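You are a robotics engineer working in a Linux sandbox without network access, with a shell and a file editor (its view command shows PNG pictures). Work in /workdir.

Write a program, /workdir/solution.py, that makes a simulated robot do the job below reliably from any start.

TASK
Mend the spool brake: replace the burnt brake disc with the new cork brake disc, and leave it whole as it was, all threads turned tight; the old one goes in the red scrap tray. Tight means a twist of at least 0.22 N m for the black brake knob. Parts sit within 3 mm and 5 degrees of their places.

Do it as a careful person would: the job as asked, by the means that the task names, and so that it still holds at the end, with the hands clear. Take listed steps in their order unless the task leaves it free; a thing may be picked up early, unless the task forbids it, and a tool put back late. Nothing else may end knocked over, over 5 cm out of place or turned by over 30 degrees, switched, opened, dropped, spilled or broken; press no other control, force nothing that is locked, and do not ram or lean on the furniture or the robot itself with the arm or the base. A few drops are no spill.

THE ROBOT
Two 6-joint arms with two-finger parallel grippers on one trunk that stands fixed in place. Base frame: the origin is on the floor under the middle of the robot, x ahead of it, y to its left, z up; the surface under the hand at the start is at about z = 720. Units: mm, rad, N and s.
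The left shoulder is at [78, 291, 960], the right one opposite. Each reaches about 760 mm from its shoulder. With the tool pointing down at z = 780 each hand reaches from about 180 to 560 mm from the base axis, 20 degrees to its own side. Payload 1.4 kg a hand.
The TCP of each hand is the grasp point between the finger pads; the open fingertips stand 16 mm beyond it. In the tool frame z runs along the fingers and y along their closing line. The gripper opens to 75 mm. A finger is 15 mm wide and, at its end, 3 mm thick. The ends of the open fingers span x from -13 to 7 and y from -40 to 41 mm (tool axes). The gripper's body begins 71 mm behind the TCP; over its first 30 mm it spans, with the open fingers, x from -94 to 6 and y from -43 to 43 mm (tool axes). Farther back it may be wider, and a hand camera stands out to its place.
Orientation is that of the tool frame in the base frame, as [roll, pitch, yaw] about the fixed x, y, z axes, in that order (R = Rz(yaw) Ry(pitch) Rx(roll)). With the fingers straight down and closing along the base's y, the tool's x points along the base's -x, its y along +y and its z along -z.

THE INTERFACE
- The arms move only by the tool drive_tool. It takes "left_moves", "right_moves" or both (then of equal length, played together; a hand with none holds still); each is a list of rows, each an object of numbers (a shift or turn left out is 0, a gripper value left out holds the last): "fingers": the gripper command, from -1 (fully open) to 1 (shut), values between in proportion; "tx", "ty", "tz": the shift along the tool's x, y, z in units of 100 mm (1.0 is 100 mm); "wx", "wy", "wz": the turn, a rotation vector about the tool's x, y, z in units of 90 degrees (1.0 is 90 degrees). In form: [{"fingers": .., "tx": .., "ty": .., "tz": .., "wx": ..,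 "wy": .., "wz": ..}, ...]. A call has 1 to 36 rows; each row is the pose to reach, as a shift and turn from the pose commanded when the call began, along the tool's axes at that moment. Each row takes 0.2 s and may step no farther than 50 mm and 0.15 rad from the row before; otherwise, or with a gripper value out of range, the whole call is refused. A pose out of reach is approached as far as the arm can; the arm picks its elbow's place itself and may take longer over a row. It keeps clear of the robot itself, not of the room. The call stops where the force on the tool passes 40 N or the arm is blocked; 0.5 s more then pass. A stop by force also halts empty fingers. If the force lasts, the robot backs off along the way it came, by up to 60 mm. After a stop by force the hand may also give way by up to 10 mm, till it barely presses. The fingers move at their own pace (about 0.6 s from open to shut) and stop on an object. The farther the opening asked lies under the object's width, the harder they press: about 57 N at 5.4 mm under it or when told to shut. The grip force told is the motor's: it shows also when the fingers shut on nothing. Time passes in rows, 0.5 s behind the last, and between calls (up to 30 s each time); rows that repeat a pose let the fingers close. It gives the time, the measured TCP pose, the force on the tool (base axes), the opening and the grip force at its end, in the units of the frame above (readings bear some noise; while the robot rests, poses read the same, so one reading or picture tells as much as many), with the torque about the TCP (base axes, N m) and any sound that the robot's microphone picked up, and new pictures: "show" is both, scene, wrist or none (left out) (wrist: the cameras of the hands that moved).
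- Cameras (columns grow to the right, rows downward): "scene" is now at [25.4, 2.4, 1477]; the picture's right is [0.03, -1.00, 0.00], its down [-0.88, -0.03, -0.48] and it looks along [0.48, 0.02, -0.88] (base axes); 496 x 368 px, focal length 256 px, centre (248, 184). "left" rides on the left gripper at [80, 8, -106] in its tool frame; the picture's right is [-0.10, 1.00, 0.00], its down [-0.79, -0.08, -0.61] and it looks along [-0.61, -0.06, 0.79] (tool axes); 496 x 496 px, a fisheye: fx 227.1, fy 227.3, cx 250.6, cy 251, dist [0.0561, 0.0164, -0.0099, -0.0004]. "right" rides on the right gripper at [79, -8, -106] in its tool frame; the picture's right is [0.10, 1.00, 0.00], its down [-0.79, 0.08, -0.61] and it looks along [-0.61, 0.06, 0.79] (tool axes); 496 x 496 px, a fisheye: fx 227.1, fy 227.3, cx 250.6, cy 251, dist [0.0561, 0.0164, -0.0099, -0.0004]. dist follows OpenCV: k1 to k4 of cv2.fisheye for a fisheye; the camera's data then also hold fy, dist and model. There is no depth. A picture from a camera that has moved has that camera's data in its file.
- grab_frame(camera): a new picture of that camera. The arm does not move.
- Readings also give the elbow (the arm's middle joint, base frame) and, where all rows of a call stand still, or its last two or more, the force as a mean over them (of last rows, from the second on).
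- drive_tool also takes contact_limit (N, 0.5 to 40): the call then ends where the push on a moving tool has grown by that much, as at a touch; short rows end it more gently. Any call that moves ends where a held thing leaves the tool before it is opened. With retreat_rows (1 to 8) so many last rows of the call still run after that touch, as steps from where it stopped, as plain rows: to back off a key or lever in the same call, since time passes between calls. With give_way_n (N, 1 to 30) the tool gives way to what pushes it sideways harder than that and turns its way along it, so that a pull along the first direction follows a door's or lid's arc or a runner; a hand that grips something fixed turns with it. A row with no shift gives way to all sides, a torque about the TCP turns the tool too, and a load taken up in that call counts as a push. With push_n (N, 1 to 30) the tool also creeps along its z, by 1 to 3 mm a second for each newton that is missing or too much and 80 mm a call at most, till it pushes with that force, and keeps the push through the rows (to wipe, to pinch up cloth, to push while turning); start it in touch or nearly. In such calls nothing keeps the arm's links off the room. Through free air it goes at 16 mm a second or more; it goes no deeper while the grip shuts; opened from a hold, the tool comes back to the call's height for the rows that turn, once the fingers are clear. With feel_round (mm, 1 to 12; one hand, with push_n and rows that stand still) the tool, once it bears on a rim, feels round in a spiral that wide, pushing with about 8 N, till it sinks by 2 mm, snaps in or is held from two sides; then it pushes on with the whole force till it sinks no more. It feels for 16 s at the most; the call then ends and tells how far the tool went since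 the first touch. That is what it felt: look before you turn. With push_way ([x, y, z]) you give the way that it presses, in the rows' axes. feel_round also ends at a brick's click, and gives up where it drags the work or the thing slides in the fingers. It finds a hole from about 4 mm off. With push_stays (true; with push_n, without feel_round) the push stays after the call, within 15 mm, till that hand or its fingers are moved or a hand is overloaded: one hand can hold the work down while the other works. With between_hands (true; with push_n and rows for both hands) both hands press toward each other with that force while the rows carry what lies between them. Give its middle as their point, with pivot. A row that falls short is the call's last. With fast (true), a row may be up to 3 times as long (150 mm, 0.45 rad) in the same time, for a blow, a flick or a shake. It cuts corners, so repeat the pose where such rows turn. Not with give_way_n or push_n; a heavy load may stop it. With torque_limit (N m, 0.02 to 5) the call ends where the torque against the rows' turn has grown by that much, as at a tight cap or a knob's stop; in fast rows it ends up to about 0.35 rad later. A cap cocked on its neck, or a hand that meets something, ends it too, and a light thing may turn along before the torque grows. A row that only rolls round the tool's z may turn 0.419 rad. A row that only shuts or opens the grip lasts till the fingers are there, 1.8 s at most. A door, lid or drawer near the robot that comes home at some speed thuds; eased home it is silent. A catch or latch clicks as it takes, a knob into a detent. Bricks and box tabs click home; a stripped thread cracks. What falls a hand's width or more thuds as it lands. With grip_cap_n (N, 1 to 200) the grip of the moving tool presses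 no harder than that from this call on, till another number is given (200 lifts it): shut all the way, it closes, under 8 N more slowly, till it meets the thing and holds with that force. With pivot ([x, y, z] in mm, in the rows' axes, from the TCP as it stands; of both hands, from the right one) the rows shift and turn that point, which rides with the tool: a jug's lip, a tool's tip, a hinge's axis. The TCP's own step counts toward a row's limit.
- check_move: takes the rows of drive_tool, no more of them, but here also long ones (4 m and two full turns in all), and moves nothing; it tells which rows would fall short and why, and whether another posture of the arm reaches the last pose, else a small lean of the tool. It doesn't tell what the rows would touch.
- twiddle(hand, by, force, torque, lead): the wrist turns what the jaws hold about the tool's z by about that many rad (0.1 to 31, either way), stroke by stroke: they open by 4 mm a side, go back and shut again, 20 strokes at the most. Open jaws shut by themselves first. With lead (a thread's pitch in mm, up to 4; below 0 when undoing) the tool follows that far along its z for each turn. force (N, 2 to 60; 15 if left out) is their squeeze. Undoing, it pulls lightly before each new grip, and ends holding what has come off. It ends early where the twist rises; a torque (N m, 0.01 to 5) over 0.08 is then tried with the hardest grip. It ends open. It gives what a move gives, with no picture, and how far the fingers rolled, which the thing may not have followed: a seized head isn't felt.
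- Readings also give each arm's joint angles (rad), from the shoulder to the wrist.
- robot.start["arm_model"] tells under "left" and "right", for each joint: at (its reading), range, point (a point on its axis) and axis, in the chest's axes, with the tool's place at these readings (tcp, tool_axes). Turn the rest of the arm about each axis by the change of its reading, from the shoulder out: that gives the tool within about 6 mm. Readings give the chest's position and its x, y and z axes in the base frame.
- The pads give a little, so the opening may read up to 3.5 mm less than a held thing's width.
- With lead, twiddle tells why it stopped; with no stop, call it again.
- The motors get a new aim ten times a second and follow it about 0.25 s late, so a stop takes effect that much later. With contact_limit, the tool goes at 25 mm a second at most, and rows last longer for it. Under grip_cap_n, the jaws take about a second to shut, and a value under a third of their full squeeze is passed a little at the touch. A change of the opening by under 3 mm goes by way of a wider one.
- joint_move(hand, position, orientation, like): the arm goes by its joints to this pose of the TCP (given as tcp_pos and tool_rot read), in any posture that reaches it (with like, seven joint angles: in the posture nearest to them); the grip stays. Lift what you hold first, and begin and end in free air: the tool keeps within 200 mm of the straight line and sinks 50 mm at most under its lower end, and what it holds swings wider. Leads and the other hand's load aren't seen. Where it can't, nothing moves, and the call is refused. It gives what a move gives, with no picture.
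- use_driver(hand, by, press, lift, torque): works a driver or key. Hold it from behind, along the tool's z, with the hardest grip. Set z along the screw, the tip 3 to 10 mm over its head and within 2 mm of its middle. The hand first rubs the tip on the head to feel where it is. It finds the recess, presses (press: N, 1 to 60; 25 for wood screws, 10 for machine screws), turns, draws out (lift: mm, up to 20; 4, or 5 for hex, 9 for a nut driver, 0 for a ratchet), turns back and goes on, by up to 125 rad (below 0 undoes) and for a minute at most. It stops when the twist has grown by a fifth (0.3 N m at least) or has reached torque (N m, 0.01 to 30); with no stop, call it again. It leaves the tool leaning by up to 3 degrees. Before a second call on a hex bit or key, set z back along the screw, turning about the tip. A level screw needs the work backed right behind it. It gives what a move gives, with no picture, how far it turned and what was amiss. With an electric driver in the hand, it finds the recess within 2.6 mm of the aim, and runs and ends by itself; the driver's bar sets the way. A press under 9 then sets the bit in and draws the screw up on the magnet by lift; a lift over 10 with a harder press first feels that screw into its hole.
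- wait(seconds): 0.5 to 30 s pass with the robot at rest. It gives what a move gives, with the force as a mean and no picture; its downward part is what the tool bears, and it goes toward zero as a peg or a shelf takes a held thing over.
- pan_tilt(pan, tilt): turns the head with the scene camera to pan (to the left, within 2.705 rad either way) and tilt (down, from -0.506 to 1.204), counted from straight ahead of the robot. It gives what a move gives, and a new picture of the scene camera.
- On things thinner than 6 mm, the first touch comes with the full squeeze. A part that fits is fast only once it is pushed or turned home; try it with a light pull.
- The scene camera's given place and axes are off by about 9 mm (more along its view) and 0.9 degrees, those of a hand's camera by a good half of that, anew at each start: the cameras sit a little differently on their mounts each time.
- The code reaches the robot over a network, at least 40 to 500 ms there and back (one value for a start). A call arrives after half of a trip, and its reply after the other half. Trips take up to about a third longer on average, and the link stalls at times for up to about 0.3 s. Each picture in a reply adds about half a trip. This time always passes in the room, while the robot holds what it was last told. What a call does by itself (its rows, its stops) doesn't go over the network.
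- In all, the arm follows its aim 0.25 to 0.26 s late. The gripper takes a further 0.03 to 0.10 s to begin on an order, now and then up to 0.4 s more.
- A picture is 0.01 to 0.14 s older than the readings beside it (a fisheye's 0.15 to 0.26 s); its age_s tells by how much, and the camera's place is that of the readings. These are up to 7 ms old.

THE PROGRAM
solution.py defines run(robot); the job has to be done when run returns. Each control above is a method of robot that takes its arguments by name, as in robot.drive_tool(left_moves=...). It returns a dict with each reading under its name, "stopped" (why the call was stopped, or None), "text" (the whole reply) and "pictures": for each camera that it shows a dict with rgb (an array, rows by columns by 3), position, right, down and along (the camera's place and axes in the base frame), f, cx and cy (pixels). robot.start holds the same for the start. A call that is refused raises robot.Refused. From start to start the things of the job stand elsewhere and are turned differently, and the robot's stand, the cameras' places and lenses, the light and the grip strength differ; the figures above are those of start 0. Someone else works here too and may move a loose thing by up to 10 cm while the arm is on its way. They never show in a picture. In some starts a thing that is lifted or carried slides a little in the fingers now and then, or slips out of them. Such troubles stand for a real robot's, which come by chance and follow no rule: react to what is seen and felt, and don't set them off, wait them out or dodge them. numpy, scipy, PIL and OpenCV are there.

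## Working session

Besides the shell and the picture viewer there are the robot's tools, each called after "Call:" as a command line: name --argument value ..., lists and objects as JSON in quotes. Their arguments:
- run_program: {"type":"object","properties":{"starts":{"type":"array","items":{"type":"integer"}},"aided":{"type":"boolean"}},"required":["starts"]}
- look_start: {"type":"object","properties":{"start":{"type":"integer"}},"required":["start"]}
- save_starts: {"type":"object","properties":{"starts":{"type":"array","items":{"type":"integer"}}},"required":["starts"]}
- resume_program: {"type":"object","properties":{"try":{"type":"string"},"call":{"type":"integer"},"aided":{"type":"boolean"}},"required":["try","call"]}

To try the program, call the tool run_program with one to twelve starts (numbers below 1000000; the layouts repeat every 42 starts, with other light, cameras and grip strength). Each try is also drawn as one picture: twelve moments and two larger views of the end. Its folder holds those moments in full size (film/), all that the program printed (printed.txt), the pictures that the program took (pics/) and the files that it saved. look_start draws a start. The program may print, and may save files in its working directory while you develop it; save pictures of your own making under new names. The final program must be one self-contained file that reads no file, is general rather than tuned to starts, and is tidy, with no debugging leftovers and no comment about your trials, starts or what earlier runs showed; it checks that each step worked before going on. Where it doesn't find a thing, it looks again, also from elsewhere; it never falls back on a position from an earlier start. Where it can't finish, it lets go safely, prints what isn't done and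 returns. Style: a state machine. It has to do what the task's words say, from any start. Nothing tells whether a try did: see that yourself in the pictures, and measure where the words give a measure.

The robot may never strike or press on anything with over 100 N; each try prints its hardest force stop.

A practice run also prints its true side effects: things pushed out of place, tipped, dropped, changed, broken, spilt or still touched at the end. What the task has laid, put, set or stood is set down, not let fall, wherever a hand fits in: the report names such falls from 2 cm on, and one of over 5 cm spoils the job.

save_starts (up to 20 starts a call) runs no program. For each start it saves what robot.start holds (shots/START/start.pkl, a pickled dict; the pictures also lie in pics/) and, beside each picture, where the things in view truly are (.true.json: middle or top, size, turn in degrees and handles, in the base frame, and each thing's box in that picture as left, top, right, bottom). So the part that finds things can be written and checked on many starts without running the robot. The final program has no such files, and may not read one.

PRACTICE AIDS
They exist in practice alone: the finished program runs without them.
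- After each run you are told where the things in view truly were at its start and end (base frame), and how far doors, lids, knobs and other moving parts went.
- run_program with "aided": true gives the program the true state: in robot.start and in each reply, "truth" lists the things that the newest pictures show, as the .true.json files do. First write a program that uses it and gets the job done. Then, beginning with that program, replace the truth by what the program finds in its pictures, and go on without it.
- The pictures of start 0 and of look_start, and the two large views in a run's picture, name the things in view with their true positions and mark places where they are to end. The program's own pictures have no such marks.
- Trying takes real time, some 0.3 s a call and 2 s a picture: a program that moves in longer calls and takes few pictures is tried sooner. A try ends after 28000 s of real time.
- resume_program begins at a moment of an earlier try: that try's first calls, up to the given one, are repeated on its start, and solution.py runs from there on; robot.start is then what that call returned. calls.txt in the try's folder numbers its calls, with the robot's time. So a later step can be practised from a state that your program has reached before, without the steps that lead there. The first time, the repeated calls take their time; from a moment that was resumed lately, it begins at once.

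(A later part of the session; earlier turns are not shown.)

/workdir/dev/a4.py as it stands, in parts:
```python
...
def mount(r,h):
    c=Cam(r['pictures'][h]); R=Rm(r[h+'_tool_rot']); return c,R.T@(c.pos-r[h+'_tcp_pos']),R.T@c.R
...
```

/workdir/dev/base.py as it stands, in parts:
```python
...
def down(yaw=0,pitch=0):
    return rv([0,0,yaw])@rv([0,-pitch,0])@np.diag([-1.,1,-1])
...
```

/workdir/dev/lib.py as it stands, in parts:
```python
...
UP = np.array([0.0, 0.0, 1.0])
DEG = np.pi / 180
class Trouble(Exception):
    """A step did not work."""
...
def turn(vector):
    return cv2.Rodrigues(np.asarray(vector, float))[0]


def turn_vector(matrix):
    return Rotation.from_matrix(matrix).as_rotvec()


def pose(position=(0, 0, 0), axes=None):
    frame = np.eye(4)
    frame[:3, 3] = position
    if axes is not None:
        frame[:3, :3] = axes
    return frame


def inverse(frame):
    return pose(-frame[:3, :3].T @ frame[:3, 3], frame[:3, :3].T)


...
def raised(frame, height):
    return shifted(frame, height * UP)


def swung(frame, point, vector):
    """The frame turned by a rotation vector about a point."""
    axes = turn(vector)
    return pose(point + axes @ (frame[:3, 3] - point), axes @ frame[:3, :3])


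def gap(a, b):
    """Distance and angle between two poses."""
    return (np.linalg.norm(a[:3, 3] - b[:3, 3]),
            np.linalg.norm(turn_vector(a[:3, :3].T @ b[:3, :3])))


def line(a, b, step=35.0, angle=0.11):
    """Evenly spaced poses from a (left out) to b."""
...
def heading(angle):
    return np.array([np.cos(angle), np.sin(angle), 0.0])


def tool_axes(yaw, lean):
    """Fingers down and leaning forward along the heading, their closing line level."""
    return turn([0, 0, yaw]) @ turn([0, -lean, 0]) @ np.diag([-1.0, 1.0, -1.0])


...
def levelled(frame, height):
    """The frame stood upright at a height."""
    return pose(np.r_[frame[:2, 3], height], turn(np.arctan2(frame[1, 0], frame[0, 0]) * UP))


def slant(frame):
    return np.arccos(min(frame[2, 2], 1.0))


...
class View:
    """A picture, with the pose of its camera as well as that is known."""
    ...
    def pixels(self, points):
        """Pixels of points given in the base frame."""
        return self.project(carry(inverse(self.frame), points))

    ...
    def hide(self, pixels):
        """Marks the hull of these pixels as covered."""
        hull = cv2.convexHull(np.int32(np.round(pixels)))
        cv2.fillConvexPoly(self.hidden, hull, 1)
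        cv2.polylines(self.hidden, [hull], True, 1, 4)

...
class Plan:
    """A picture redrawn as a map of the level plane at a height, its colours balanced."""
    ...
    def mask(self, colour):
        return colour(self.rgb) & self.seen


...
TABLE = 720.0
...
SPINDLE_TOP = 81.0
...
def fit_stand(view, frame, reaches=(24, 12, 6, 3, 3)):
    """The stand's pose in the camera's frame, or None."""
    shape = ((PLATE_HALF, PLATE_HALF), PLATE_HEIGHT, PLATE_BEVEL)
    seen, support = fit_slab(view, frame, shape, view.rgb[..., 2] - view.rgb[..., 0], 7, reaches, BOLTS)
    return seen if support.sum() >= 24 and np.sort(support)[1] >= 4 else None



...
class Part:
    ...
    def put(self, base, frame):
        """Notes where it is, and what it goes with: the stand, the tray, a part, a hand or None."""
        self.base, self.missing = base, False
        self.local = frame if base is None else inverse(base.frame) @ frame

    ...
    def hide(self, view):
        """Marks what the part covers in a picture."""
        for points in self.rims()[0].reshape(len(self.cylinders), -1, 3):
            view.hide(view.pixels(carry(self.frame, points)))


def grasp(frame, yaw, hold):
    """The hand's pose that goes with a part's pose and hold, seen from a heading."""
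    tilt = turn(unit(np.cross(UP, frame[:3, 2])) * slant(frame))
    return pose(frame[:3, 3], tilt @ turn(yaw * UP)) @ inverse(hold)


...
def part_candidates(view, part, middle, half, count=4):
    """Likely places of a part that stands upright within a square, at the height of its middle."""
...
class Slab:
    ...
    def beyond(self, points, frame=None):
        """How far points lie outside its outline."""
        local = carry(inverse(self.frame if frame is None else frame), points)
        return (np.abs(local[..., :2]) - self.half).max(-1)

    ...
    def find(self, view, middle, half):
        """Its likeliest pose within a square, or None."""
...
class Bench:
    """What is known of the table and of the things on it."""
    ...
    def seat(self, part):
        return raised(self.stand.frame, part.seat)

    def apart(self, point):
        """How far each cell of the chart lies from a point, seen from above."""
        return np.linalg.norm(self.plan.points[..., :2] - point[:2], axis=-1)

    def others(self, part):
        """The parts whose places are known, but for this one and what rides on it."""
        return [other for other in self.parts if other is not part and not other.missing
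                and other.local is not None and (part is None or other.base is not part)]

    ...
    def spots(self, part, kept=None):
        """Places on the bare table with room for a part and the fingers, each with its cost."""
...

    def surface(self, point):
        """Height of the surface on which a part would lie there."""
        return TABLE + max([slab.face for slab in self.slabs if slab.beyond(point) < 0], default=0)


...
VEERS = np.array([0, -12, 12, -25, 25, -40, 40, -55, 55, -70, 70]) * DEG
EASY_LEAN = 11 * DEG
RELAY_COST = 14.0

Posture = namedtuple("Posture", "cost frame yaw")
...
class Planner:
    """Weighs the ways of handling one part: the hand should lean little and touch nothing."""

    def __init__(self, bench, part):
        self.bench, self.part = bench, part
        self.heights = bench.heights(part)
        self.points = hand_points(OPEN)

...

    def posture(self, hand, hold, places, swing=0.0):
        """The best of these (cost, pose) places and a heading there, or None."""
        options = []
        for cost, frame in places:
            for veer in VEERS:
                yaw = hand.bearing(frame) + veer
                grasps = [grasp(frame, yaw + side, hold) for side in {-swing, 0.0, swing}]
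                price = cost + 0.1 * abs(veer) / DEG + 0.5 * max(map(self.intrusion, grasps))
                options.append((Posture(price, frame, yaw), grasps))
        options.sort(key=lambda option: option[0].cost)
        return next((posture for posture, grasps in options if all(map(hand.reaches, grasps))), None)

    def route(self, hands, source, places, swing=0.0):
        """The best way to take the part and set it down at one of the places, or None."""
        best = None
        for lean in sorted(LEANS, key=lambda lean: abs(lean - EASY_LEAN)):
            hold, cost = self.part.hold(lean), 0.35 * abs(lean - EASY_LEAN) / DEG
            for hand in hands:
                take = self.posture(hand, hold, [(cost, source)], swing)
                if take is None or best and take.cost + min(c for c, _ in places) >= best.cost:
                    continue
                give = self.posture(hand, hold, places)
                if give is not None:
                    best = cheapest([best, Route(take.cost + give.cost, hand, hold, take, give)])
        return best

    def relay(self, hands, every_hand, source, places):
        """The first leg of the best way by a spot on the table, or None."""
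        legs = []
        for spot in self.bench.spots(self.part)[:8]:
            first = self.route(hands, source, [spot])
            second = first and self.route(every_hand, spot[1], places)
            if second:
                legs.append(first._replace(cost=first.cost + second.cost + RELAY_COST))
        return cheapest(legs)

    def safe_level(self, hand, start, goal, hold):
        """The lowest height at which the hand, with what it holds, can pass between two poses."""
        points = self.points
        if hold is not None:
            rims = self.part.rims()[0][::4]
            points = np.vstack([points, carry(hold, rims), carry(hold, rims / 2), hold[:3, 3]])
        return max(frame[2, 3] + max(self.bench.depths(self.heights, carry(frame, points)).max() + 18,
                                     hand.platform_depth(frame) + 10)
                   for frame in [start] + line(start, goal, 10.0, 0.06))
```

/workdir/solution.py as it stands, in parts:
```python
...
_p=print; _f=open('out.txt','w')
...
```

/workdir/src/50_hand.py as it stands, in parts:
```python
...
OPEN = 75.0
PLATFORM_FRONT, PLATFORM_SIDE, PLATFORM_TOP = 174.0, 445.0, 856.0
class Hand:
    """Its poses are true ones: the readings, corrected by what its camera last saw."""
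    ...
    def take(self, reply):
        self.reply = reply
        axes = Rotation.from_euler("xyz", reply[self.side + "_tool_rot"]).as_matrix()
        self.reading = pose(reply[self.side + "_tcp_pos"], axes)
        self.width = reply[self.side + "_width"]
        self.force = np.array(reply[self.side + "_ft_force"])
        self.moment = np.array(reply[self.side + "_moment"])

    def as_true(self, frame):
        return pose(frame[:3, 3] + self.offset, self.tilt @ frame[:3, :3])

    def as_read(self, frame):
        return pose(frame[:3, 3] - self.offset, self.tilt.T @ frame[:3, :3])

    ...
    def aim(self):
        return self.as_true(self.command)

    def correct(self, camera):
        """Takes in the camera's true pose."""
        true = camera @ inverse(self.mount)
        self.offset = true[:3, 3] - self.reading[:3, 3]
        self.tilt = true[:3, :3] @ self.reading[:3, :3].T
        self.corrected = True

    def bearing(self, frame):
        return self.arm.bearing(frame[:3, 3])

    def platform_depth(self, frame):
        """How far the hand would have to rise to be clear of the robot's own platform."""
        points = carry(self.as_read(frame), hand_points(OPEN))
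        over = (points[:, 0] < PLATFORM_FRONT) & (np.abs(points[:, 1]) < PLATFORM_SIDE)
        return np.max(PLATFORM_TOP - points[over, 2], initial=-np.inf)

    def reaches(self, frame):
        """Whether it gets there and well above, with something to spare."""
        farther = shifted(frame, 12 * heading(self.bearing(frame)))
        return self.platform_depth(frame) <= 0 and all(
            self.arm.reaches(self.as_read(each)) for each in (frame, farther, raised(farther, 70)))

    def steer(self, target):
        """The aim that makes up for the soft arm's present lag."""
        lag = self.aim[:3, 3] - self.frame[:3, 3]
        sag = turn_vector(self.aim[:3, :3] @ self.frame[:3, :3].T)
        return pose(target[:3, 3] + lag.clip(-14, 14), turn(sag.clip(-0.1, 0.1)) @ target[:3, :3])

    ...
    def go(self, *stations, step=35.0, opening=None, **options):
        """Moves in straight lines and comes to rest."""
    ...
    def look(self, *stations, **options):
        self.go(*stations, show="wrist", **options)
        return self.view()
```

```bash
cd /workdir; python3 - <<'E'
s=open('src/60_plan.py').read()
s=s.replace('''    def __init__(self, bench, part):
        self.bench, self.part = bench, part
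''','''    def __init__(self, bench, part, swing=0.0):
        self.bench, self.part = bench, part
        self.swing = swing      # how far the hand has to turn either way at the spindle
''')
s=s.replace("def posture(self, hand, hold, places, swing=0.0):","def posture(self, hand, hold, places):")
s=s.replace('''        for cost, frame in places:
            for veer in VEERS:''','''        for cost, frame in places:
            swing = self.swing if self.bench.on_axis(frame) else 0.0
            for veer in VEERS:''')
s=s.replace("def route(self, hands, source, places, swing=0.0):","def route(self, hands, source, places):").replace("[(cost, source)], swing)","[(cost, source)])")
s=s.replace('''        best = None
        for lean''','''        best, least = None, min((cost for cost, _ in places), default=0)
        for lean''').replace("take.cost + min(c for c, _ in places) >= best.cost","take.cost + least >= best.cost")
a=s.index('    def relay(self'); b=s.index('    def safe_level')
s=s[:a]+'''    def relays(self, hands, places):
        """Spots on the table from which the part can be taken on to one of the places."""
        onward = [(cost, frame, self.route(hands, frame, places))
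                  for cost, frame in self.bench.spots(self.part)]
        return [(cost + route.cost, frame) for cost, frame, route in onward if route]

'''+s[b:]
s=s.replace("RELAY_COST = 14.0\n","")
open('src/60_plan.py','w').write(s)
s=open('src/45_table.py').read()
s=s.replace('''    def apart(self''','''    def on_axis(self, frame):
        return np.linalg.norm(frame[:2, 3] - self.stand.frame[:2, 3]) < 5

    def apart(self''')
open('src/45_table.py','w').write(s)
s=open('src/50_hand.py').read()
s=s.replace('''        return self.platform_depth(frame) <= 0 and all(
            self.arm.reaches(self.as_read(each)) for each in (frame, farther, raised(farther, 70)))''','''        higher = raised(farther, max(30, TABLE + 140 - frame[2, 3]))
        return self.platform_depth(frame) <= 0 and all(
            self.arm.reaches(self.as_read(each)) for each in (frame, farther, higher))''')
s=s.replace('''    def steer(self''','''    def raised_pose(self, bearing, radius):
        """A pose high over the table, in a direction from the shoulder."""
        point = np.r_[self.arm.points[0, :2], 990.0] + radius * heading(bearing)
        return self.as_true(pose(point, tool_axes(bearing, 0.2)))

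    def porch(self, frame):
        """The high pose by which it comes from its rest to a place over the table, and goes back."""
        radius = np.linalg.norm(frame[:2, 3] - self.arm.points[0, :2])
        return self.raised_pose(self.bearing(frame), np.clip(radius, 270, 340))

    def rest_pose(self):
        return self.raised_pose(0.8 if self.side == "left" else -0.8, 275)

    def steer(self''')
open('src/50_hand.py','w').write(s)
E
cat > src/70_handling.py <<'E'


# ---------------------------------------------------------------- handling the parts

LYING = [5, 5, 5, 0.03, 0.03, 1e-3]
SEATED = [1.5, 1.5, 5, 0.04, 0.04, 1e-3]
HELD = [4, 0.7, 4, 0.005, 0.06, 1e-3]


class Handler:
    """Picks parts up and sets them down, with one hand at work and the other at rest."""

    def __init__(self, robot):
        self.robot, self.bench = robot, Bench()
        self.hands = [Hand(robot, "left"), Hand(robot, "right")]
        self.hand = None

    @property
    def load(self):
        return next((part for part in self.bench.parts if part.base in self.hands), None)

    # ------------------------------------------------------------ moving

    def rest(self):
        """Takes the working hand out of the way."""
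        hand = self.hand
        if hand is not None:
            porch = hand.porch(hand.aim)
            level = Planner(self.bench, None).safe_level(hand, hand.aim, porch, None)
            hand.go(raised(hand.aim, np.clip(level - hand.aim[2, 3], 0, 90)), porch, hand.rest_pose(),
                    step=45, opening=OPEN)
        self.hand = None

    def travel(self, hand, part, goal, **options):
        """Takes the hand over everything in its way, as low as it can, and returns its view."""
        start, stations = hand.aim, []
        if hand is not self.hand:
            self.rest()
            start = hand.porch(goal)
            stations, self.hand = [start], hand
        hold = part.local if part is self.load else None
        level = Planner(self.bench, part).safe_level(hand, start, goal, hold)
        stations += [raised(frame, level - frame[2, 3]) for frame in (start, goal)
                     if level > frame[2, 3]]
        return hand.look(*stations, goal, **options)

    def home_in(self, target, observe, within, tries):
        """Steers the hand by sight to where target() wants it; returns the shift still missing."""
        hand = self.hand
        for _ in range(tries):
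            observe(hand.look(hand.steer(target()), step=8))
            distance, angle = gap(hand.frame, target())
            if distance < within and angle < within * DEG:
                break
        return target()[:3, 3] - hand.frame[:3, 3]

    # ------------------------------------------------------------ seeing

    def sight_stand(self, view):
        """Corrects the hand's pose by the stand or, where that has been moved, the stand's."""
        hand, stand = self.hand, self.bench.stand
        seen = fit_stand(view, stand.frame)
        if seen is None:
            rough = stand.find(view, stand.frame[:3, 3], 140)
            seen = None if rough is None else fit_stand(view, rough)
        if seen is None:
            raise Trouble("the stand is not in sight")
        seen = min((seen @ pose(axes=turn(k * 90 * DEG * UP)) for k in range(4)),
                   key=lambda each: gap(view.frame @ each, stand.frame)[1])
        found = levelled(view.frame @ seen, TABLE)
        distance, angle = gap(found, stand.frame)
        if distance > (15 if hand.corrected else 50) or angle > (6 if hand.corrected else 10) * DEG:
            stand.frame = found
        view.frame = stand.frame @ inverse(seen)
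        hand.correct(view.frame)
        for other in self.hands:
            if not other.corrected:
                other.offset = hand.offset * [1, 1, 0]

    def spot_part(self, view, part, middle, half):
        """The part's pose where a view shows it within a square, or None."""
        fits = [fit_part(view, part, pose(point), [8, 8, 10, 0.05, 0.05, 1e-3])
                for point in part_candidates(view, part, middle, half)]
        fits = [(frame, quality) for frame, quality in fits
                if not any(other.colour is part.colour
                           and np.linalg.norm(frame[:2, 3] - other.frame[:2, 3]) < other.radius
                           for other in self.bench.others(part))]
        frame, quality = max(fits, key=lambda fit: fit[1], default=(None, 0))
        return frame if quality > 0.8 else None

    def sight_part(self, part, view):
        """Brings up to date where a part lies as seen from the working hand."""
        if self.bench.on_axis(part.frame) and part.base is not None:
            self.sight_stand(view)
            return
        frame, quality = fit_part(view, part, part.frame, LYING)
        if quality < 0.8:
            frame = self.spot_part(view, part, part.frame[:3, 3], 130)
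        if frame is None:
            part.missing = True
            raise Trouble(f"the {part.name} is not where it was")
        part.put(None, frame)

    def sight_load(self, view):
        """Checks that the hand still holds its part, and sees how that sits in the fingers now."""
        part, hand = self.load, self.hand
        if not self.grips(part):
            raise Trouble(f"the {part.name} has slipped out")
        frame, quality = fit_part(view, part, part.frame, HELD)
        if quality < 0.7:
            wide = [9, 0.7, 9, 0.005, 0.25, 1e-3]
            frame, quality = fit_part(view, part, part.frame, wide, (24, 16, 10, 6, 3, 3))
        if quality > 0.5:
            part.put(hand, frame)
        for each in self.bench.parts:
            if each is part or each.base is part:
                each.hide(view)
        return quality > 0.5

    def sight_both(self, view):
        if not self.sight_load(view):
            raise Trouble(f"the {self.load.name} does not show in the hand")
        self.sight_stand(view)

    def grips(self, part):
        return -6 < self.hand.width - part.width < 4

    def is_seated(self, part, view):
        frame, quality = fit_part(view, part, self.bench.seat(part), SEATED)
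        distance = np.linalg.norm(frame[:3, 3] - self.bench.seat(part)[:3, 3])
        return quality > 0.6 and distance < 3 and slant(frame) < 4 * DEG

    # ------------------------------------------------------------ taking

    def places(self, part, base):
        """Where a part may be set down on the stand, in the tray or (None) on the table."""
        bench = self.bench
        if base is bench.stand:
            return [(0.0, bench.seat(part))]
        if base is bench.tray:
            return [(0.15 * np.hypot(x, y), base.frame @ pose([x, y, base.face]))
                    for x in (0, -12, 12) for y in (0, -25, 25)]
        kept = None
        if part is bench.knob and bench.hub.base is bench.stand:
            route = Planner(bench, bench.hub).route(self.hands, bench.hub.frame, bench.spots(bench.hub))
            kept = route and route.give.frame
        return bench.spots(part, kept)

    def plan(self, part, base, hands, swing):
        planner, places = Planner(self.bench, part, swing), self.places(part, base)
        return (planner.route(hands, part.frame, places)
                or base and planner.route(hands, part.frame, planner.relays(self.hands, places)))

    def hover(self, part, route):
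        """The pose from which the hand looks at a part before it takes it."""
        top = part.frame[2, 3] + part.height
        if self.bench.on_axis(part.frame):
            top = max(top, TABLE + SPINDLE_TOP)
        return raised(grasp(part.frame, route.take.yaw, route.hold),
                      top + 28 - part.frame[2, 3] - part.low)

    def approach(self, part, base, swing=0.0):
        """Brings an open hand over the part, in a posture that will also do for setting it down."""
        route = None
        for _ in range(4):
            route = (route and self.plan(part, base, [route.hand], swing)
                     or self.plan(part, base, self.hands, swing))
            if not route:
                raise Trouble(f"no hand can take the {part.name} there")
            if route.hand is self.hand:
                distance, angle = gap(self.hand.frame, self.hover(part, route))
                if distance < 22 and angle < 15 * DEG and self.hand.width > OPEN - 1:
                    return route
            self.sight_part(part, self.travel(route.hand, part, self.hover(part, route), opening=OPEN))
        raise Trouble(f"the hand does not get over the {part.name}")

    def straddle(self, part, route, rise=0.0):
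        """Lowers the open fingers round the part."""
        def target(height):
            return lambda: raised(grasp(part.frame, route.take.yaw, route.hold), rise + height)

        def observe(view):
            self.sight_part(part, view)

        miss = self.home_in(target(part.height - part.low + 8 - rise), observe, 4, 3)
        if np.linalg.norm(miss) < 6:
            miss = self.home_in(target(0), observe, 1.8, 4)
        if np.linalg.norm(miss[:2]) > 3.5 or not -5.5 < miss[2] < 3:
            raise Trouble(f"the fingers do not get round the {part.name}")

    def fetch(self, part, base):
        """Picks the part up and lifts it clear."""
        route = self.approach(part, base, self.swing(part))
        self.straddle(part, route)
        hand, threaded = self.hand, self.bench.on_axis(part.frame)
        lift = TABLE + SPINDLE_TOP + 20 - part.frame[2, 3] if threaded else 30
        hand.go(opening=0)
        if not self.grips(part):
            raise Trouble(f"the fingers have missed the {part.name}")
        part.put(hand, hand.frame @ route.hold)
        goal = raised(hand.aim, max(lift, 30) + 4)
        self.sight_load(hand.look(goal, step=8))
        if goal[2, 3] - hand.frame[2, 3] > 20:
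            raise Trouble(f"the {part.name} does not come up")

    def swing(self, part):
        return 45 * DEG if part is self.bench.knob else 0.0

    # ------------------------------------------------------------ setting down

    def bring(self, part, base):
        """Takes a part to the stand, the tray or (None) the table, or one leg of the way."""
        if self.load is not part:
            self.fetch(part, base)
        planner, places = Planner(self.bench, part, self.swing(part)), self.places(part, base)
        give = planner.posture(self.hand, part.local, places)
        if give is None and base is not None:
            base, give = None, planner.posture(self.hand, part.local, planner.relays(self.hands, places))
        if give is None:
            raise Trouble(f"there is no place for the {part.name}")
        if base is not self.bench.stand:
            self.set_down(part, base, give)
        elif part is self.bench.knob:
            return give
        else:
            self.slide_on(part, give.yaw)

    def let_go(self, part, base, frame):
        """Opens the fingers, draws them off upward and returns the view from there."""
        hand = self.hand
        hand.go(opening=min(part.width + 22, OPEN))
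        part.put(base, frame)
        return hand.look(raised(hand.aim, part.height - part.low + 28), step=12, opening=OPEN)

    def set_down(self, part, base, give):
        hand, bench = self.hand, self.bench
        frame = give.frame
        view = self.travel(hand, part, raised(grasp(frame, give.yaw, part.local), 45))
        self.sight_load(view)
        if base is bench.tray:
            found = bench.tray.find(view, frame[:3, 3], 140)
            if found is None or bench.tray.beyond(frame[:3, 3], found) > -44:
                bench.tray.frame = bench.tray.frame if found is None else found
                raise Trouble("the scrap tray is not where it was")
            bench.tray.frame = found
        elif not bench.is_free(view, frame[:3, 3], part):
            raise Trouble(f"the place for the {part.name} is taken")
        under = min(part.low, 0)
        hand.go(hand.steer(raised(grasp(frame, give.yaw, part.local), -under - 6)), step=7)
        if not self.grips(part):
            raise Trouble(f"the {part.name} has slipped out")
        view = self.let_go(part, None, pose(part.frame[:3, 3] + under * UP))
        self.sight_part(part, view)
        if base is bench.tray and bench.tray.beyond(part.frame[:3, 3]) < -20:
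            part.put(base, part.frame)

    def line_up(self, part, yaw, height, within):
        """Brings the held part onto the spindle's axis, at a height over the table."""
        def target():
            return grasp(raised(self.bench.stand.frame, height), yaw, part.local)

        return self.home_in(target, self.sight_both, within, 5)

    def slide_on(self, part, yaw):
        """Lowers the held part along the spindle and leaves it on its seat."""
        bench = self.bench
        over = grasp(raised(bench.stand.frame, SPINDLE_TOP + 20), yaw, part.local)
        self.sight_both(self.travel(self.hand, part, over))
        if np.linalg.norm(self.line_up(part, yaw, SPINDLE_TOP + 8, 1.5)[:2]) > 2.5:
            raise Trouble(f"the {part.name} does not line up with the spindle")
        for height in (SPINDLE_TOP - 12, part.seat + 12, part.seat + 1):
            if height < part.frame[2, 3] - TABLE - 3:
                miss = self.line_up(part, yaw, height, 4 if height > part.seat + 1 else 3)
                if miss[2] < -6:
                    raise Trouble(f"the {part.name} does not slide down the spindle")
        view = self.let_go(part, bench.stand, bench.seat(part))
        self.sight_stand(view)
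        if not self.is_seated(part, view):
            part.missing = True
            raise Trouble(f"the {part.name} is not on its seat")
E
python3 - <<'E'
s=open('/workdir/src/45_table.py').read()
s=s.replace('''    def surface(self''','''    def is_free(self, view, point, part):
        """Whether a close view shows bare table there; if not, the place is struck off."""
        for thing in self.slabs + self.others(part):
            thing.hide(view)
        plan = Plan(view, point, part.radius, TABLE, 3.0)
        inside = np.linalg.norm(plan.points - point, axis=-1) < part.radius
        tinted = plan.mask(lambda rgb: rgb.min(-1) < 0.7 * rgb.max(-1))
        if np.sum(tinted & inside) < 12:
            return True
        self.bare &= self.apart(point) > part.radius
        return False

    def surface(self''')
open('/workdir/src/45_table.py','w').write(s)
E
cat > src/80_thread.py <<'E'


# ---------------------------------------------------------------- turning the knob

STROKE_OPENING = 60.0
GRIP_RISE = 5.0


class Strokes:
    """Commands that turn a hand about the spindle's true axis, learnt at three headings."""

    def __init__(self, handler, yaw, swing, hold, height, observe, way):
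        self.hand, self.stand = handler.hand, handler.bench.stand
        self.yaw, self.hold = yaw, hold
        self.start, self.end = -way * swing, way * swing
        angles, biases = [self.start, 0.0, self.end], []
        for angle in angles:
            hand = self.hand
            goal = hand.steer(self.true(angle, height))
            observe(hand.look(*line(hand.aim, goal, angle=0.25)))
            biases.append(np.r_[hand.command[:3, 3] - hand.frame[:3, 3],
                                turn_vector(hand.command[:3, :3] @ hand.frame[:3, :3].T)])
        self.bias = np.polyfit(angles, biases, 2)

    def true(self, angle, height):
        return grasp(raised(self.stand.frame, height), self.yaw + angle, self.hold)

    def command(self, angle, height):
        true, bias = self.true(angle, height), angle ** np.array([2, 1, 0]) @ self.bias
        return pose(true[:3, 3] + bias[:3], turn(bias[3:]) @ true[:3, :3])

    def sweep(self, start, end, height, pace=0.135):
        count = int(abs(end - start) / pace) + 1
        return [(self.command(angle, height), None) for angle in np.linspace(start, end, count + 1)[1:]]

    def run(self, steps, **options):
        stopped = self.hand.run(steps, **options)
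        if stopped:
            raise Trouble(stopped)

    def regrip(self, angle, height, new_height):
        """Opens at one heading, and shuts again at the stroke's start."""
        here, there = self.command(angle, height), self.command(self.start, new_height)
        self.run([(here, None), (here, STROKE_OPENING)] + self.sweep(angle, self.start, new_height)
                 + [(there, None), (there, 0)])

    def lifts(self, steps, angle, height):
        """Plays the steps, then pulls lightly; tells whether the knob follows upward."""
        before = self.hand.reading[2, 3]
        self.run(steps + [(self.command(angle, height + 12), None)] * 2)
        if self.hand.reading[2, 3] - before < 3:
            return False
        self.run([(self.command(angle, height + 22), None)] * 2)
        return self.hand.reading[2, 3] - before > 9
E
cat > src/90_job.py <<'E'


# ---------------------------------------------------------------- the job, as a state machine

class Job(Handler):
    """Each state is a method; what is known of the parts decides which comes next."""

    def __init__(self, robot):
        super().__init__(robot)
        self.surveyed = self.tight = False
        self.undone = 0.0       # by how much the knob had to be turned to come off

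    def next_state(self):
        bench = self.bench
        if not self.surveyed:
            return self.survey
        if any(part.missing for part in bench.parts):
            return self.search
        if bench.burnt.base is not bench.tray:
            if bench.knob.base is bench.stand:
                return self.unscrew_knob
            if bench.knob.base is not None:
                return self.park_knob
            if bench.hub.base is not None:
                return self.park_hub
            return self.scrap_burnt_disc
        if bench.cork.base is not bench.stand:
            return self.fit_cork_disc
        if bench.hub.base is not bench.stand:
            return self.fit_hub
        if bench.bush.base is not bench.stand:
            return self.fit_bush
        if bench.knob.base is not bench.stand:
            return self.start_knob
        if not self.tight:
            return self.tighten_knob
        return None

    def survey(self):
        bench = self.bench
        for hand in self.hands:
            hand.go(hand.rest_pose(), step=45)
        view = View(self.robot.pan_tilt(pan=0.0, tilt=1.08)["pictures"]["scene"])
        view.hide(view.pixels(np.array([[x, y, PLATFORM_TOP] for x in (0, PLATFORM_FRONT)
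                                        for y in (-PLATFORM_SIDE, PLATFORM_SIDE)])))
        bench.survey(view)
        for part in (bench.burnt, bench.hub, bench.knob):
            part.put(bench.stand, bench.seat(part))
        bench.bush.put(bench.hub, bench.seat(bench.bush))
        points = part_candidates(view, bench.cork, bench.board.frame[:3, 3] + 22 * UP, 130, 1)
        bench.cork.put(None, pose(points[0]) if len(points) else raised(bench.board.frame, 22))
        self.surveyed = True

    def search(self):
        raise Trouble("no search yet")

    def unscrew_knob(self):
        knob, swing = self.bench.knob, self.swing(self.bench.knob)
        route = self.approach(knob, None, swing)
        self.straddle(knob, route, GRIP_RISE)
        hand, height = self.hand, knob.seat + GRIP_RISE
        strokes = Strokes(self, route.take.yaw, swing, route.hold, height, self.sight_stand, 1)
        while self.undone < 12 * 2 * np.pi:
            strokes.regrip(strokes.end, height, height)
            if not self.grips(knob):
                raise Trouble("the fingers have missed the knob")
            self.undone += 2 * swing
            level = hand.frame[2, 3]
            if strokes.lifts(strokes.sweep(strokes.start, strokes.end, height), strokes.end, height):
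                under = SPINDLE_TOP + hand.frame[2, 3] - level
                frame = hand.frame @ route.hold
                knob.put(hand, raised(frame, TABLE + under - frame[2, 3]))
                self.sight_load(hand.look())
                return
        raise Trouble("the knob does not come off")

    def park_knob(self):
        self.bring(self.bench.knob, None)

    def park_hub(self):
        self.bring(self.bench.hub, None)

    def scrap_burnt_disc(self):
        self.bring(self.bench.burnt, self.bench.tray)

    def fit_cork_disc(self):
        self.bring(self.bench.cork, self.bench.stand)

    def fit_hub(self):
        self.bring(self.bench.hub, self.bench.stand)

    def fit_bush(self):
        bench = self.bench
        if bench.bush.base is bench.hub:
            view = self.hand.look()
            self.sight_stand(view)
            if not self.is_seated(bench.bush, view):
                bench.bush.missing = True
                raise Trouble("the bush is not on its seat")
            bench.bush.put(bench.stand, bench.seat(bench.bush))
        else:
            self.bring(bench.bush, bench.stand)

    def start_knob(self):
        bench, knob = self.bench, self.bench.knob
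        give = self.bring(knob, bench.stand)
        if give is None:
            return
        hand, swing = self.hand, self.swing(knob)
        over = grasp(raised(bench.stand.frame, SPINDLE_TOP + 20), give.yaw, knob.local)
        self.sight_both(self.travel(hand, knob, over))
        strokes = Strokes(self, give.yaw, swing, knob.local, SPINDLE_TOP + 12, self.sight_both, -1)
        for attempt in range(5):
            strokes.hold = knob.local
            strokes.run(strokes.sweep(strokes.end, strokes.start, SPINDLE_TOP + 14))
            miss = self.line_up(knob, give.yaw + strokes.start, SPINDLE_TOP + 4, 0.9)
            self.sight_both(hand.look(raised(hand.aim, -12), step=4))
            note('pressed', attempt, miss, knob.frame[:3, 3] - bench.stand.frame[:3, 3], hand.force)
            strokes.hold = knob.local
            strokes.run(strokes.sweep(strokes.start, strokes.end, SPINDLE_TOP - 8), show="wrist")
            self.sight_both(hand.view())
            note('turned', knob.frame[:3, 3] - bench.stand.frame[:3, 3], hand.force, hand.moment * 100)
            if not strokes.lifts([], strokes.end, SPINDLE_TOP):
                break
        else:
            raise Trouble("the thread does not take")
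        knob.put(bench.stand, bench.seat(knob))
        self.strokes = strokes

    def tighten_knob(self):
        strokes, hand, knob = self.strokes, self.hand, self.bench.knob
        swing, turned = self.swing(knob), 0
        height = SPINDLE_TOP
        for stroke in range(40):
            strokes.regrip(strokes.end, height, knob.seat + GRIP_RISE)
            height = knob.seat + GRIP_RISE
            turned += 2 * swing
            slow = turned > self.undone - 2.1 * np.pi / 2
            stopped = hand.run(strokes.sweep(strokes.start, strokes.end, height, 0.05 if slow else 0.135), torque_limit=0.3)
            note('stroke', stroke, slow, stopped, hand.width, hand.force, hand.moment * 100)
            if stopped:
                break
        for k in range(4):
            hand.look()
            note('hold', hand.force, hand.moment * 100)
            if hand.moment[2] > 0.45: break
            hand.go(swung(hand.aim, hand.aim[:3, 3], -0.04 * UP))
        view = self.let_go(knob, self.bench.stand, self.bench.seat(knob))
        self.sight_stand(view)
        note('seated', self.is_seated(knob, view))
        self.tight = True


def run(robot):
    job = Job(robot)
    troubles = 0
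    while troubles < 4:
        state = job.next_state()
        if state is None:
            break
        note('STATE', state.__name__)
        try:
            state()
        except Trouble as trouble:
            troubles += 1
            note('TROUBLE', trouble)
    if job.load is None:
        job.rest()
E
cat > dev/rec.py <<'E'


import pickle,traceback,time
np.set_printoptions(precision=1,suppress=True,linewidth=200)
LOG=[]; TRUTH={}; JOB=[]
def _pack(r):
    r=dict(r); r['pictures']={k:dict(p,rgb=cv2.imencode('.png',np.asarray(p['rgb']))[1]) for k,p in (r.get('pictures') or {}).items()}; return r
class Rec:
    def __init__(s,robot):
        s._r=robot; s.start=robot.start; s.Refused=robot.Refused; s._t(robot.start); LOG.append(dict(call='start',kw={},r=_pack(robot.start)))
    def _t(s,r):
        for t in r.get('truth') or []: TRUTH[t['name']]=t
    def __getattr__(s,n):
        def f(**kw):
            r=getattr(s._r,n)(**kw); s._t(r); LOG.append(dict(call=n,kw=kw,r=_pack(r)))
            if r.get('stopped'): note('   stopped:',r['stopped'][:150])
            for l in r['text'].split('\n'):
                if not l.startswith(('left_','right_','chest','head','clock','right joints','left joints','stopped','stops so','truth')) and l.strip(): note('   text:',l[:200])
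            return r
        return f
_f=open('out.txt','w'); _p=print
def note(*a): _p('%3d %4d'%(len(LOG)-1,LOG[-1]['r'].get('clock',0)),*a,file=_f,flush=True)
def print(*a): note('PRINT',*a); _p(*a)
NAMES={'knob':'black brake knob','bush':'red spring bush','hub':'grey spool hub','burnt disc':'burnt brake disc','cork disc':'new cork brake disc'}
def trs(part):
    t=TRUTH.get(NAMES[part.name]); s=TRUTH.get('orange spindle stand')
    if not t or not s: return ''
    return 'TRUE %s t%s y%d'%([int(round(x)) for x in np.array(t['centre'])-[s['centre'][0],s['centre'][1],720+part.height/2]],t.get('tilt'),t['yaw'])
def rel(part): return part.frame[:3,3]-JOB[0].bench.stand.frame[:3,3]
_view=Hand.view
def _v(self):
    v=_view(self); b=JOB[0].bench
    LOG[-1].update(side=self.side,frame=v.frame.copy(),mount=self.mount.copy(),width=self.width,stand=b.stand.frame.copy(),parts={p.name:p.frame for p in b.parts if p.local is not None}); return v
Hand.view=_v
def _wrap(cls,name,after):
    f=getattr(cls,name)
    def g(self,*a,**k):
        r=f(self,*a,**k); after(self,r,*a,**k); return r
    setattr(cls,name,g)
_fit=fit_part; Q=[0]
def fit_part(*a,**k):
    r=_fit(*a,**k); Q[0]=r[1]; return r
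_wrap(Job,'__init__',lambda s,r,robot:JOB.append(s))
def _lean(hold): return round(np.arcsin(inverse(hold)[0,2])/DEG,1)
_wrap(Handler,'approach',lambda s,r,p,*a:note(' route',p.name,r.hand.side,'lean',_lean(r.hold),'cost %.0f'%r.cost,'veer %d'%((r.take.yaw-r.hand.bearing(r.take.frame))/DEG),'to',r.give.frame[:2,3],'off',r.hand.offset,turn_vector(r.hand.tilt)/DEG,'mount',r.hand.calibrated))
_wrap(Handler,'home_in',lambda s,r,*a:note('  home miss',r,'F',s.hand.force,'lag',s.hand.aim[:3,3]-s.hand.frame[:3,3]))
_wrap(Handler,'sight_load',lambda s,r,*a:note('   load',s.load.name,'q%.2f'%Q[0],'w',s.hand.width,s.load.local[:3,3],_lean(s.load.local),'at',rel(s.load),trs(s.load)))
_wrap(Handler,'sight_part',lambda s,r,p,*a:None if p.base is not None else note('   part',p.name,'q%.2f'%Q[0],rel(p),'slant %.1f'%(slant(p.frame)/DEG),trs(p)))
_wrap(Handler,'is_seated',lambda s,r,p,*a:note('  seated',p.name,r,'q%.2f'%Q[0],trs(p)))
_wrap(Handler,'let_go',lambda s,r,p,*a:note('  let go',p.name,trs(p)))
_run=run
def run(robot):
    try: _run(Rec(robot))
    except Exception: note(traceback.format_exc()); raise
    finally: note('END'); pickle.dump(LOG,open('log.pkl','wb'))
E
cat > dev/build.sh <<'E'
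#!/bin/bash
# build.sh -> dev/lib.py ; build.sh dev [extra.py] -> logged solution.py ; build.sh final
cd /workdir; cat src/*.py > dev/lib.py
if [ "$1" = final ]; then cat src/*.py > solution.py
elif [ "$1" = dev ]; then cat src/*.py ${2:+dev/$2} dev/rec.py > solution.py; fi
E
dev/build.sh dev; python3 -m pyflakes solution.py 2>&1 | head
```

```text
python3.13: No module named pyflakes
```

Call:
run_program --starts '[42,64,75,51]' --aided true

```text
start 42: the program ran to its end; ended at 281 s after 72 calls; force stops 0; side effects: brake stand is still touched; picture: runs/013_start42/film.png
truly, at the start (base frame, mm): orange spindle stand middle [416.0, -6.0, 761.0], turned -130.0 degrees; new cork brake disc middle [339.0, 273.0, 745.0], turned -89.0 degrees; grey spool hub middle [416.0, -6.0, 762.0], turned -130.0 degrees; red spring bush middle [416.0, -6.0, 786.0], turned -130.0 degrees; black brake knob middle [416.0, -6.0, 804.0], turned -130.0 degrees; brake scrap top [429.0, -202.0, 724.0], turned -93.0 degrees; peg board middle [365.0, 231.0, 735.0], turned -89.0 degrees; red scrap tray middle [429.0, -202.0, 735.0], turned -93.0 degrees; folded blue t-shirt middle [377.0, 518.0, 749.0], turned -89.0 degrees; folded blue t-shirt middle [382.0, 522.0, 729.0], turned -91.0 degrees; spool brake leaflet middle [680.0, -71.0, 853.0], turned -100.0 degrees; blue work t-shirt middle [382.0, -442.0, 768.0]
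truly, at the end (base frame, mm): orange spindle stand middle [299.0, -84.0, 761.0], turned -149.0 degrees; grey spool hub middle [299.0, -84.0, 762.0], turned -147.0 degrees; red spring bush middle [299.0, -84.0, 786.0], turned -147.0 degrees; black brake knob middle [298.0, 73.0, 732.0], turned -179.0 degrees; brake scrap top [429.0, -203.0, 724.0], turned -93.0 degrees; red scrap tray middle [429.0, -203.0, 735.0], turned -93.0 degrees; blue work t-shirt middle [382.0, -442.0, 768.0]; grey laundry tray middle [360.0, -450.0, 750.0], turned 180.0 degrees; peg board middle [365.0, 231.0, 735.0], turned -89.0 degrees; spool brake leaflet middle [680.0, -71.0, 853.0], turned -100.0 degrees

start 64: the program ran to its end; ended at 319 s after 90 calls; force stops 0; side effects: none; picture: runs/013_start64/film.png
truly, at the start (base frame, mm): orange spindle stand middle [457.0, -32.0, 761.0], turned -128.0 degrees; new cork brake disc middle [424.0, 224.0, 745.0], turned -89.0 degrees; grey spool hub middle [457.0, -32.0, 762.0], turned -128.0 degrees; red spring bush middle [457.0, -32.0, 786.0], turned -128.0 degrees; black brake knob middle [457.0, -32.0, 804.0], turned -128.0 degrees; brake scrap top [444.0, -251.0, 724.0], turned -91.0 degrees; red scrap tray middle [444.0, -251.0, 735.0], turned -91.0 degrees; peg board middle [449.0, 182.0, 735.0], turned -89.0 degrees; blue work t-shirt middle [482.0, -492.0, 768.0]; grey laundry tray middle [460.0, -500.0, 750.0], turned 180.0 degrees; spool brake leaflet middle [733.0, 3.0, 853.0], turned -99.0 degrees
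truly, at the end (base frame, mm): orange spindle stand middle [457.0, -32.0, 761.0], turned -128.0 degrees; new cork brake disc middle [424.0, 224.0, 745.0], turned -89.0 degrees; grey spool hub middle [330.0, -118.0, 738.0], turned -128.0 degrees; red spring bush middle [330.0, -118.0, 762.0], turned -128.0 degrees; black brake knob middle [330.0, 28.0, 732.0], turned -164.0 degrees; burnt brake disc middle [454.0, -246.0, 727.0], turned -153.0 degrees; brake scrap top [446.0, -255.0, 724.0], turned -90.0 degrees; blue work t-shirt middle [482.0, -492.0, 768.0]; grey laundry tray middle [460.0, -500.0, 750.0], turned 180.0 degrees; folded blue t-shirt middle [477.0, 468.0, 749.0], turned -89.0 degrees; folded blue t-shirt middle [482.0, 472.0, 729.0], turned -91.0 degrees; red scrap tray middle [446.0, -255.0, 735.0], turned -90.0 degrees

start 75: the program ran to its end; ended at 323 s after 88 calls; force stops 0; side effects: none; picture: runs/013_start75/film.png
truly, at the start (base frame, mm): orange spindle stand middle [403.0, 167.0, 761.0], turned 2.0 degrees; new cork brake disc middle [198.0, 384.0, 745.0], turned -45.0 degrees; grey spool hub middle [403.0, 167.0, 762.0], turned 2.0 degrees; red spring bush middle [403.0, 167.0, 786.0], turned 2.0 degrees; black brake knob middle [403.0, 167.0, 804.0], turned 2.0 degrees; brake scrap top [560.0, 27.0, 724.0], turned -43.0 degrees; peg board middle [246.0, 372.0, 735.0], turned -45.0 degrees; spool brake leaflet middle [583.0, 418.0, 853.0], turned -46.0 degrees; red scrap tray middle [560.0, 27.0, 735.0], turned -43.0 degrees; folded blue t-shirt middle [42.0, 562.0, 749.0], turned -44.0 degrees; folded blue t-shirt middle [42.0, 569.0, 729.0], turned -46.0 degrees
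truly, at the end (base frame, mm): orange spindle stand middle [403.0, 167.0, 761.0], turned 2.0 degrees; new cork brake disc middle [198.0, 384.0, 745.0], turned -45.0 degrees; grey spool hub middle [393.0, 27.0, 738.0], turned -21.0 degrees; red spring bush middle [397.0, 22.0, 762.0], turned -24.0 degrees; black brake knob middle [404.0, 303.0, 732.0], turned -12.0 degrees; burnt brake disc middle [571.0, 36.0, 727.0], turned -4.0 degrees; brake scrap top [560.0, 26.0, 724.0], turned -43.0 degrees; peg board middle [246.0, 372.0, 735.0], turned -45.0 degrees; folded blue t-shirt middle [42.0, 562.0, 749.0], turned -44.0 degrees; folded blue t-shirt middle [42.0, 569.0, 729.0], turned -46.0 degrees; yellow tray middle [308.0, 732.0, 735.0], turned -135.0 degrees; spool brake leaflet middle [583.0, 418.0, 853.0], turned -46.0 degrees

start 51: the program ran to its end; ended at 282 s after 71 calls; force stops 0; side effects: brake hub is still touched; picture: runs/013_start51/film.png
truly, at the start (base frame, mm): orange spindle stand middle [246.0, -76.0, 761.0], turned -65.0 degrees; new cork brake disc middle [272.0, 203.0, 745.0], turned -101.0 degrees; grey spool hub middle [246.0, -76.0, 762.0], turned -65.0 degrees; red spring bush middle [246.0, -76.0, 786.0], turned -65.0 degrees; black brake knob middle [246.0, -76.0, 804.0], turned -65.0 degrees; brake scrap top [248.0, -291.0, 724.0], turned -87.0 degrees; red scrap tray middle [248.0, -291.0, 735.0], turned -87.0 degrees; peg board middle [288.0, 156.0, 735.0], turned -101.0 degrees; blue work t-shirt middle [332.0, -492.0, 768.0]; grey laundry tray middle [310.0, -500.0, 750.0], turned 180.0 degrees; spool brake leaflet middle [641.0, -12.0, 853.0], turned -92.0 degrees; red towel middle [599.0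, -532.0, 735.0]
truly, at the end (base frame, mm): orange spindle stand middle [244.0, -80.0, 761.0], turned -67.0 degrees; grey spool hub middle [243.0, -78.0, 832.0], turned -67.0 degrees; red spring bush middle [243.0, -78.0, 856.0], turned -67.0 degrees; black brake knob middle [354.0, -163.0, 732.0], turned -147.0 degrees; burnt brake disc middle [244.0, -80.0, 741.0], turned -67.0 degrees; brake scrap top [248.0, -291.0, 724.0], turned -87.0 degrees; blue work t-shirt middle [332.0, -492.0, 768.0]; red scrap tray middle [248.0, -291.0, 735.0], turned -87.0 degrees; grey laundry tray middle [310.0, -500.0, 750.0], turned 180.0 degrees; peg board middle [288.0, 156.0, 735.0], turned -101.0 degrees; spool brake leaflet middle [641.0, -12.0, 853.0], turned -92.0 degrees; red towel middle [599.0, -532.0, 735.0]
```

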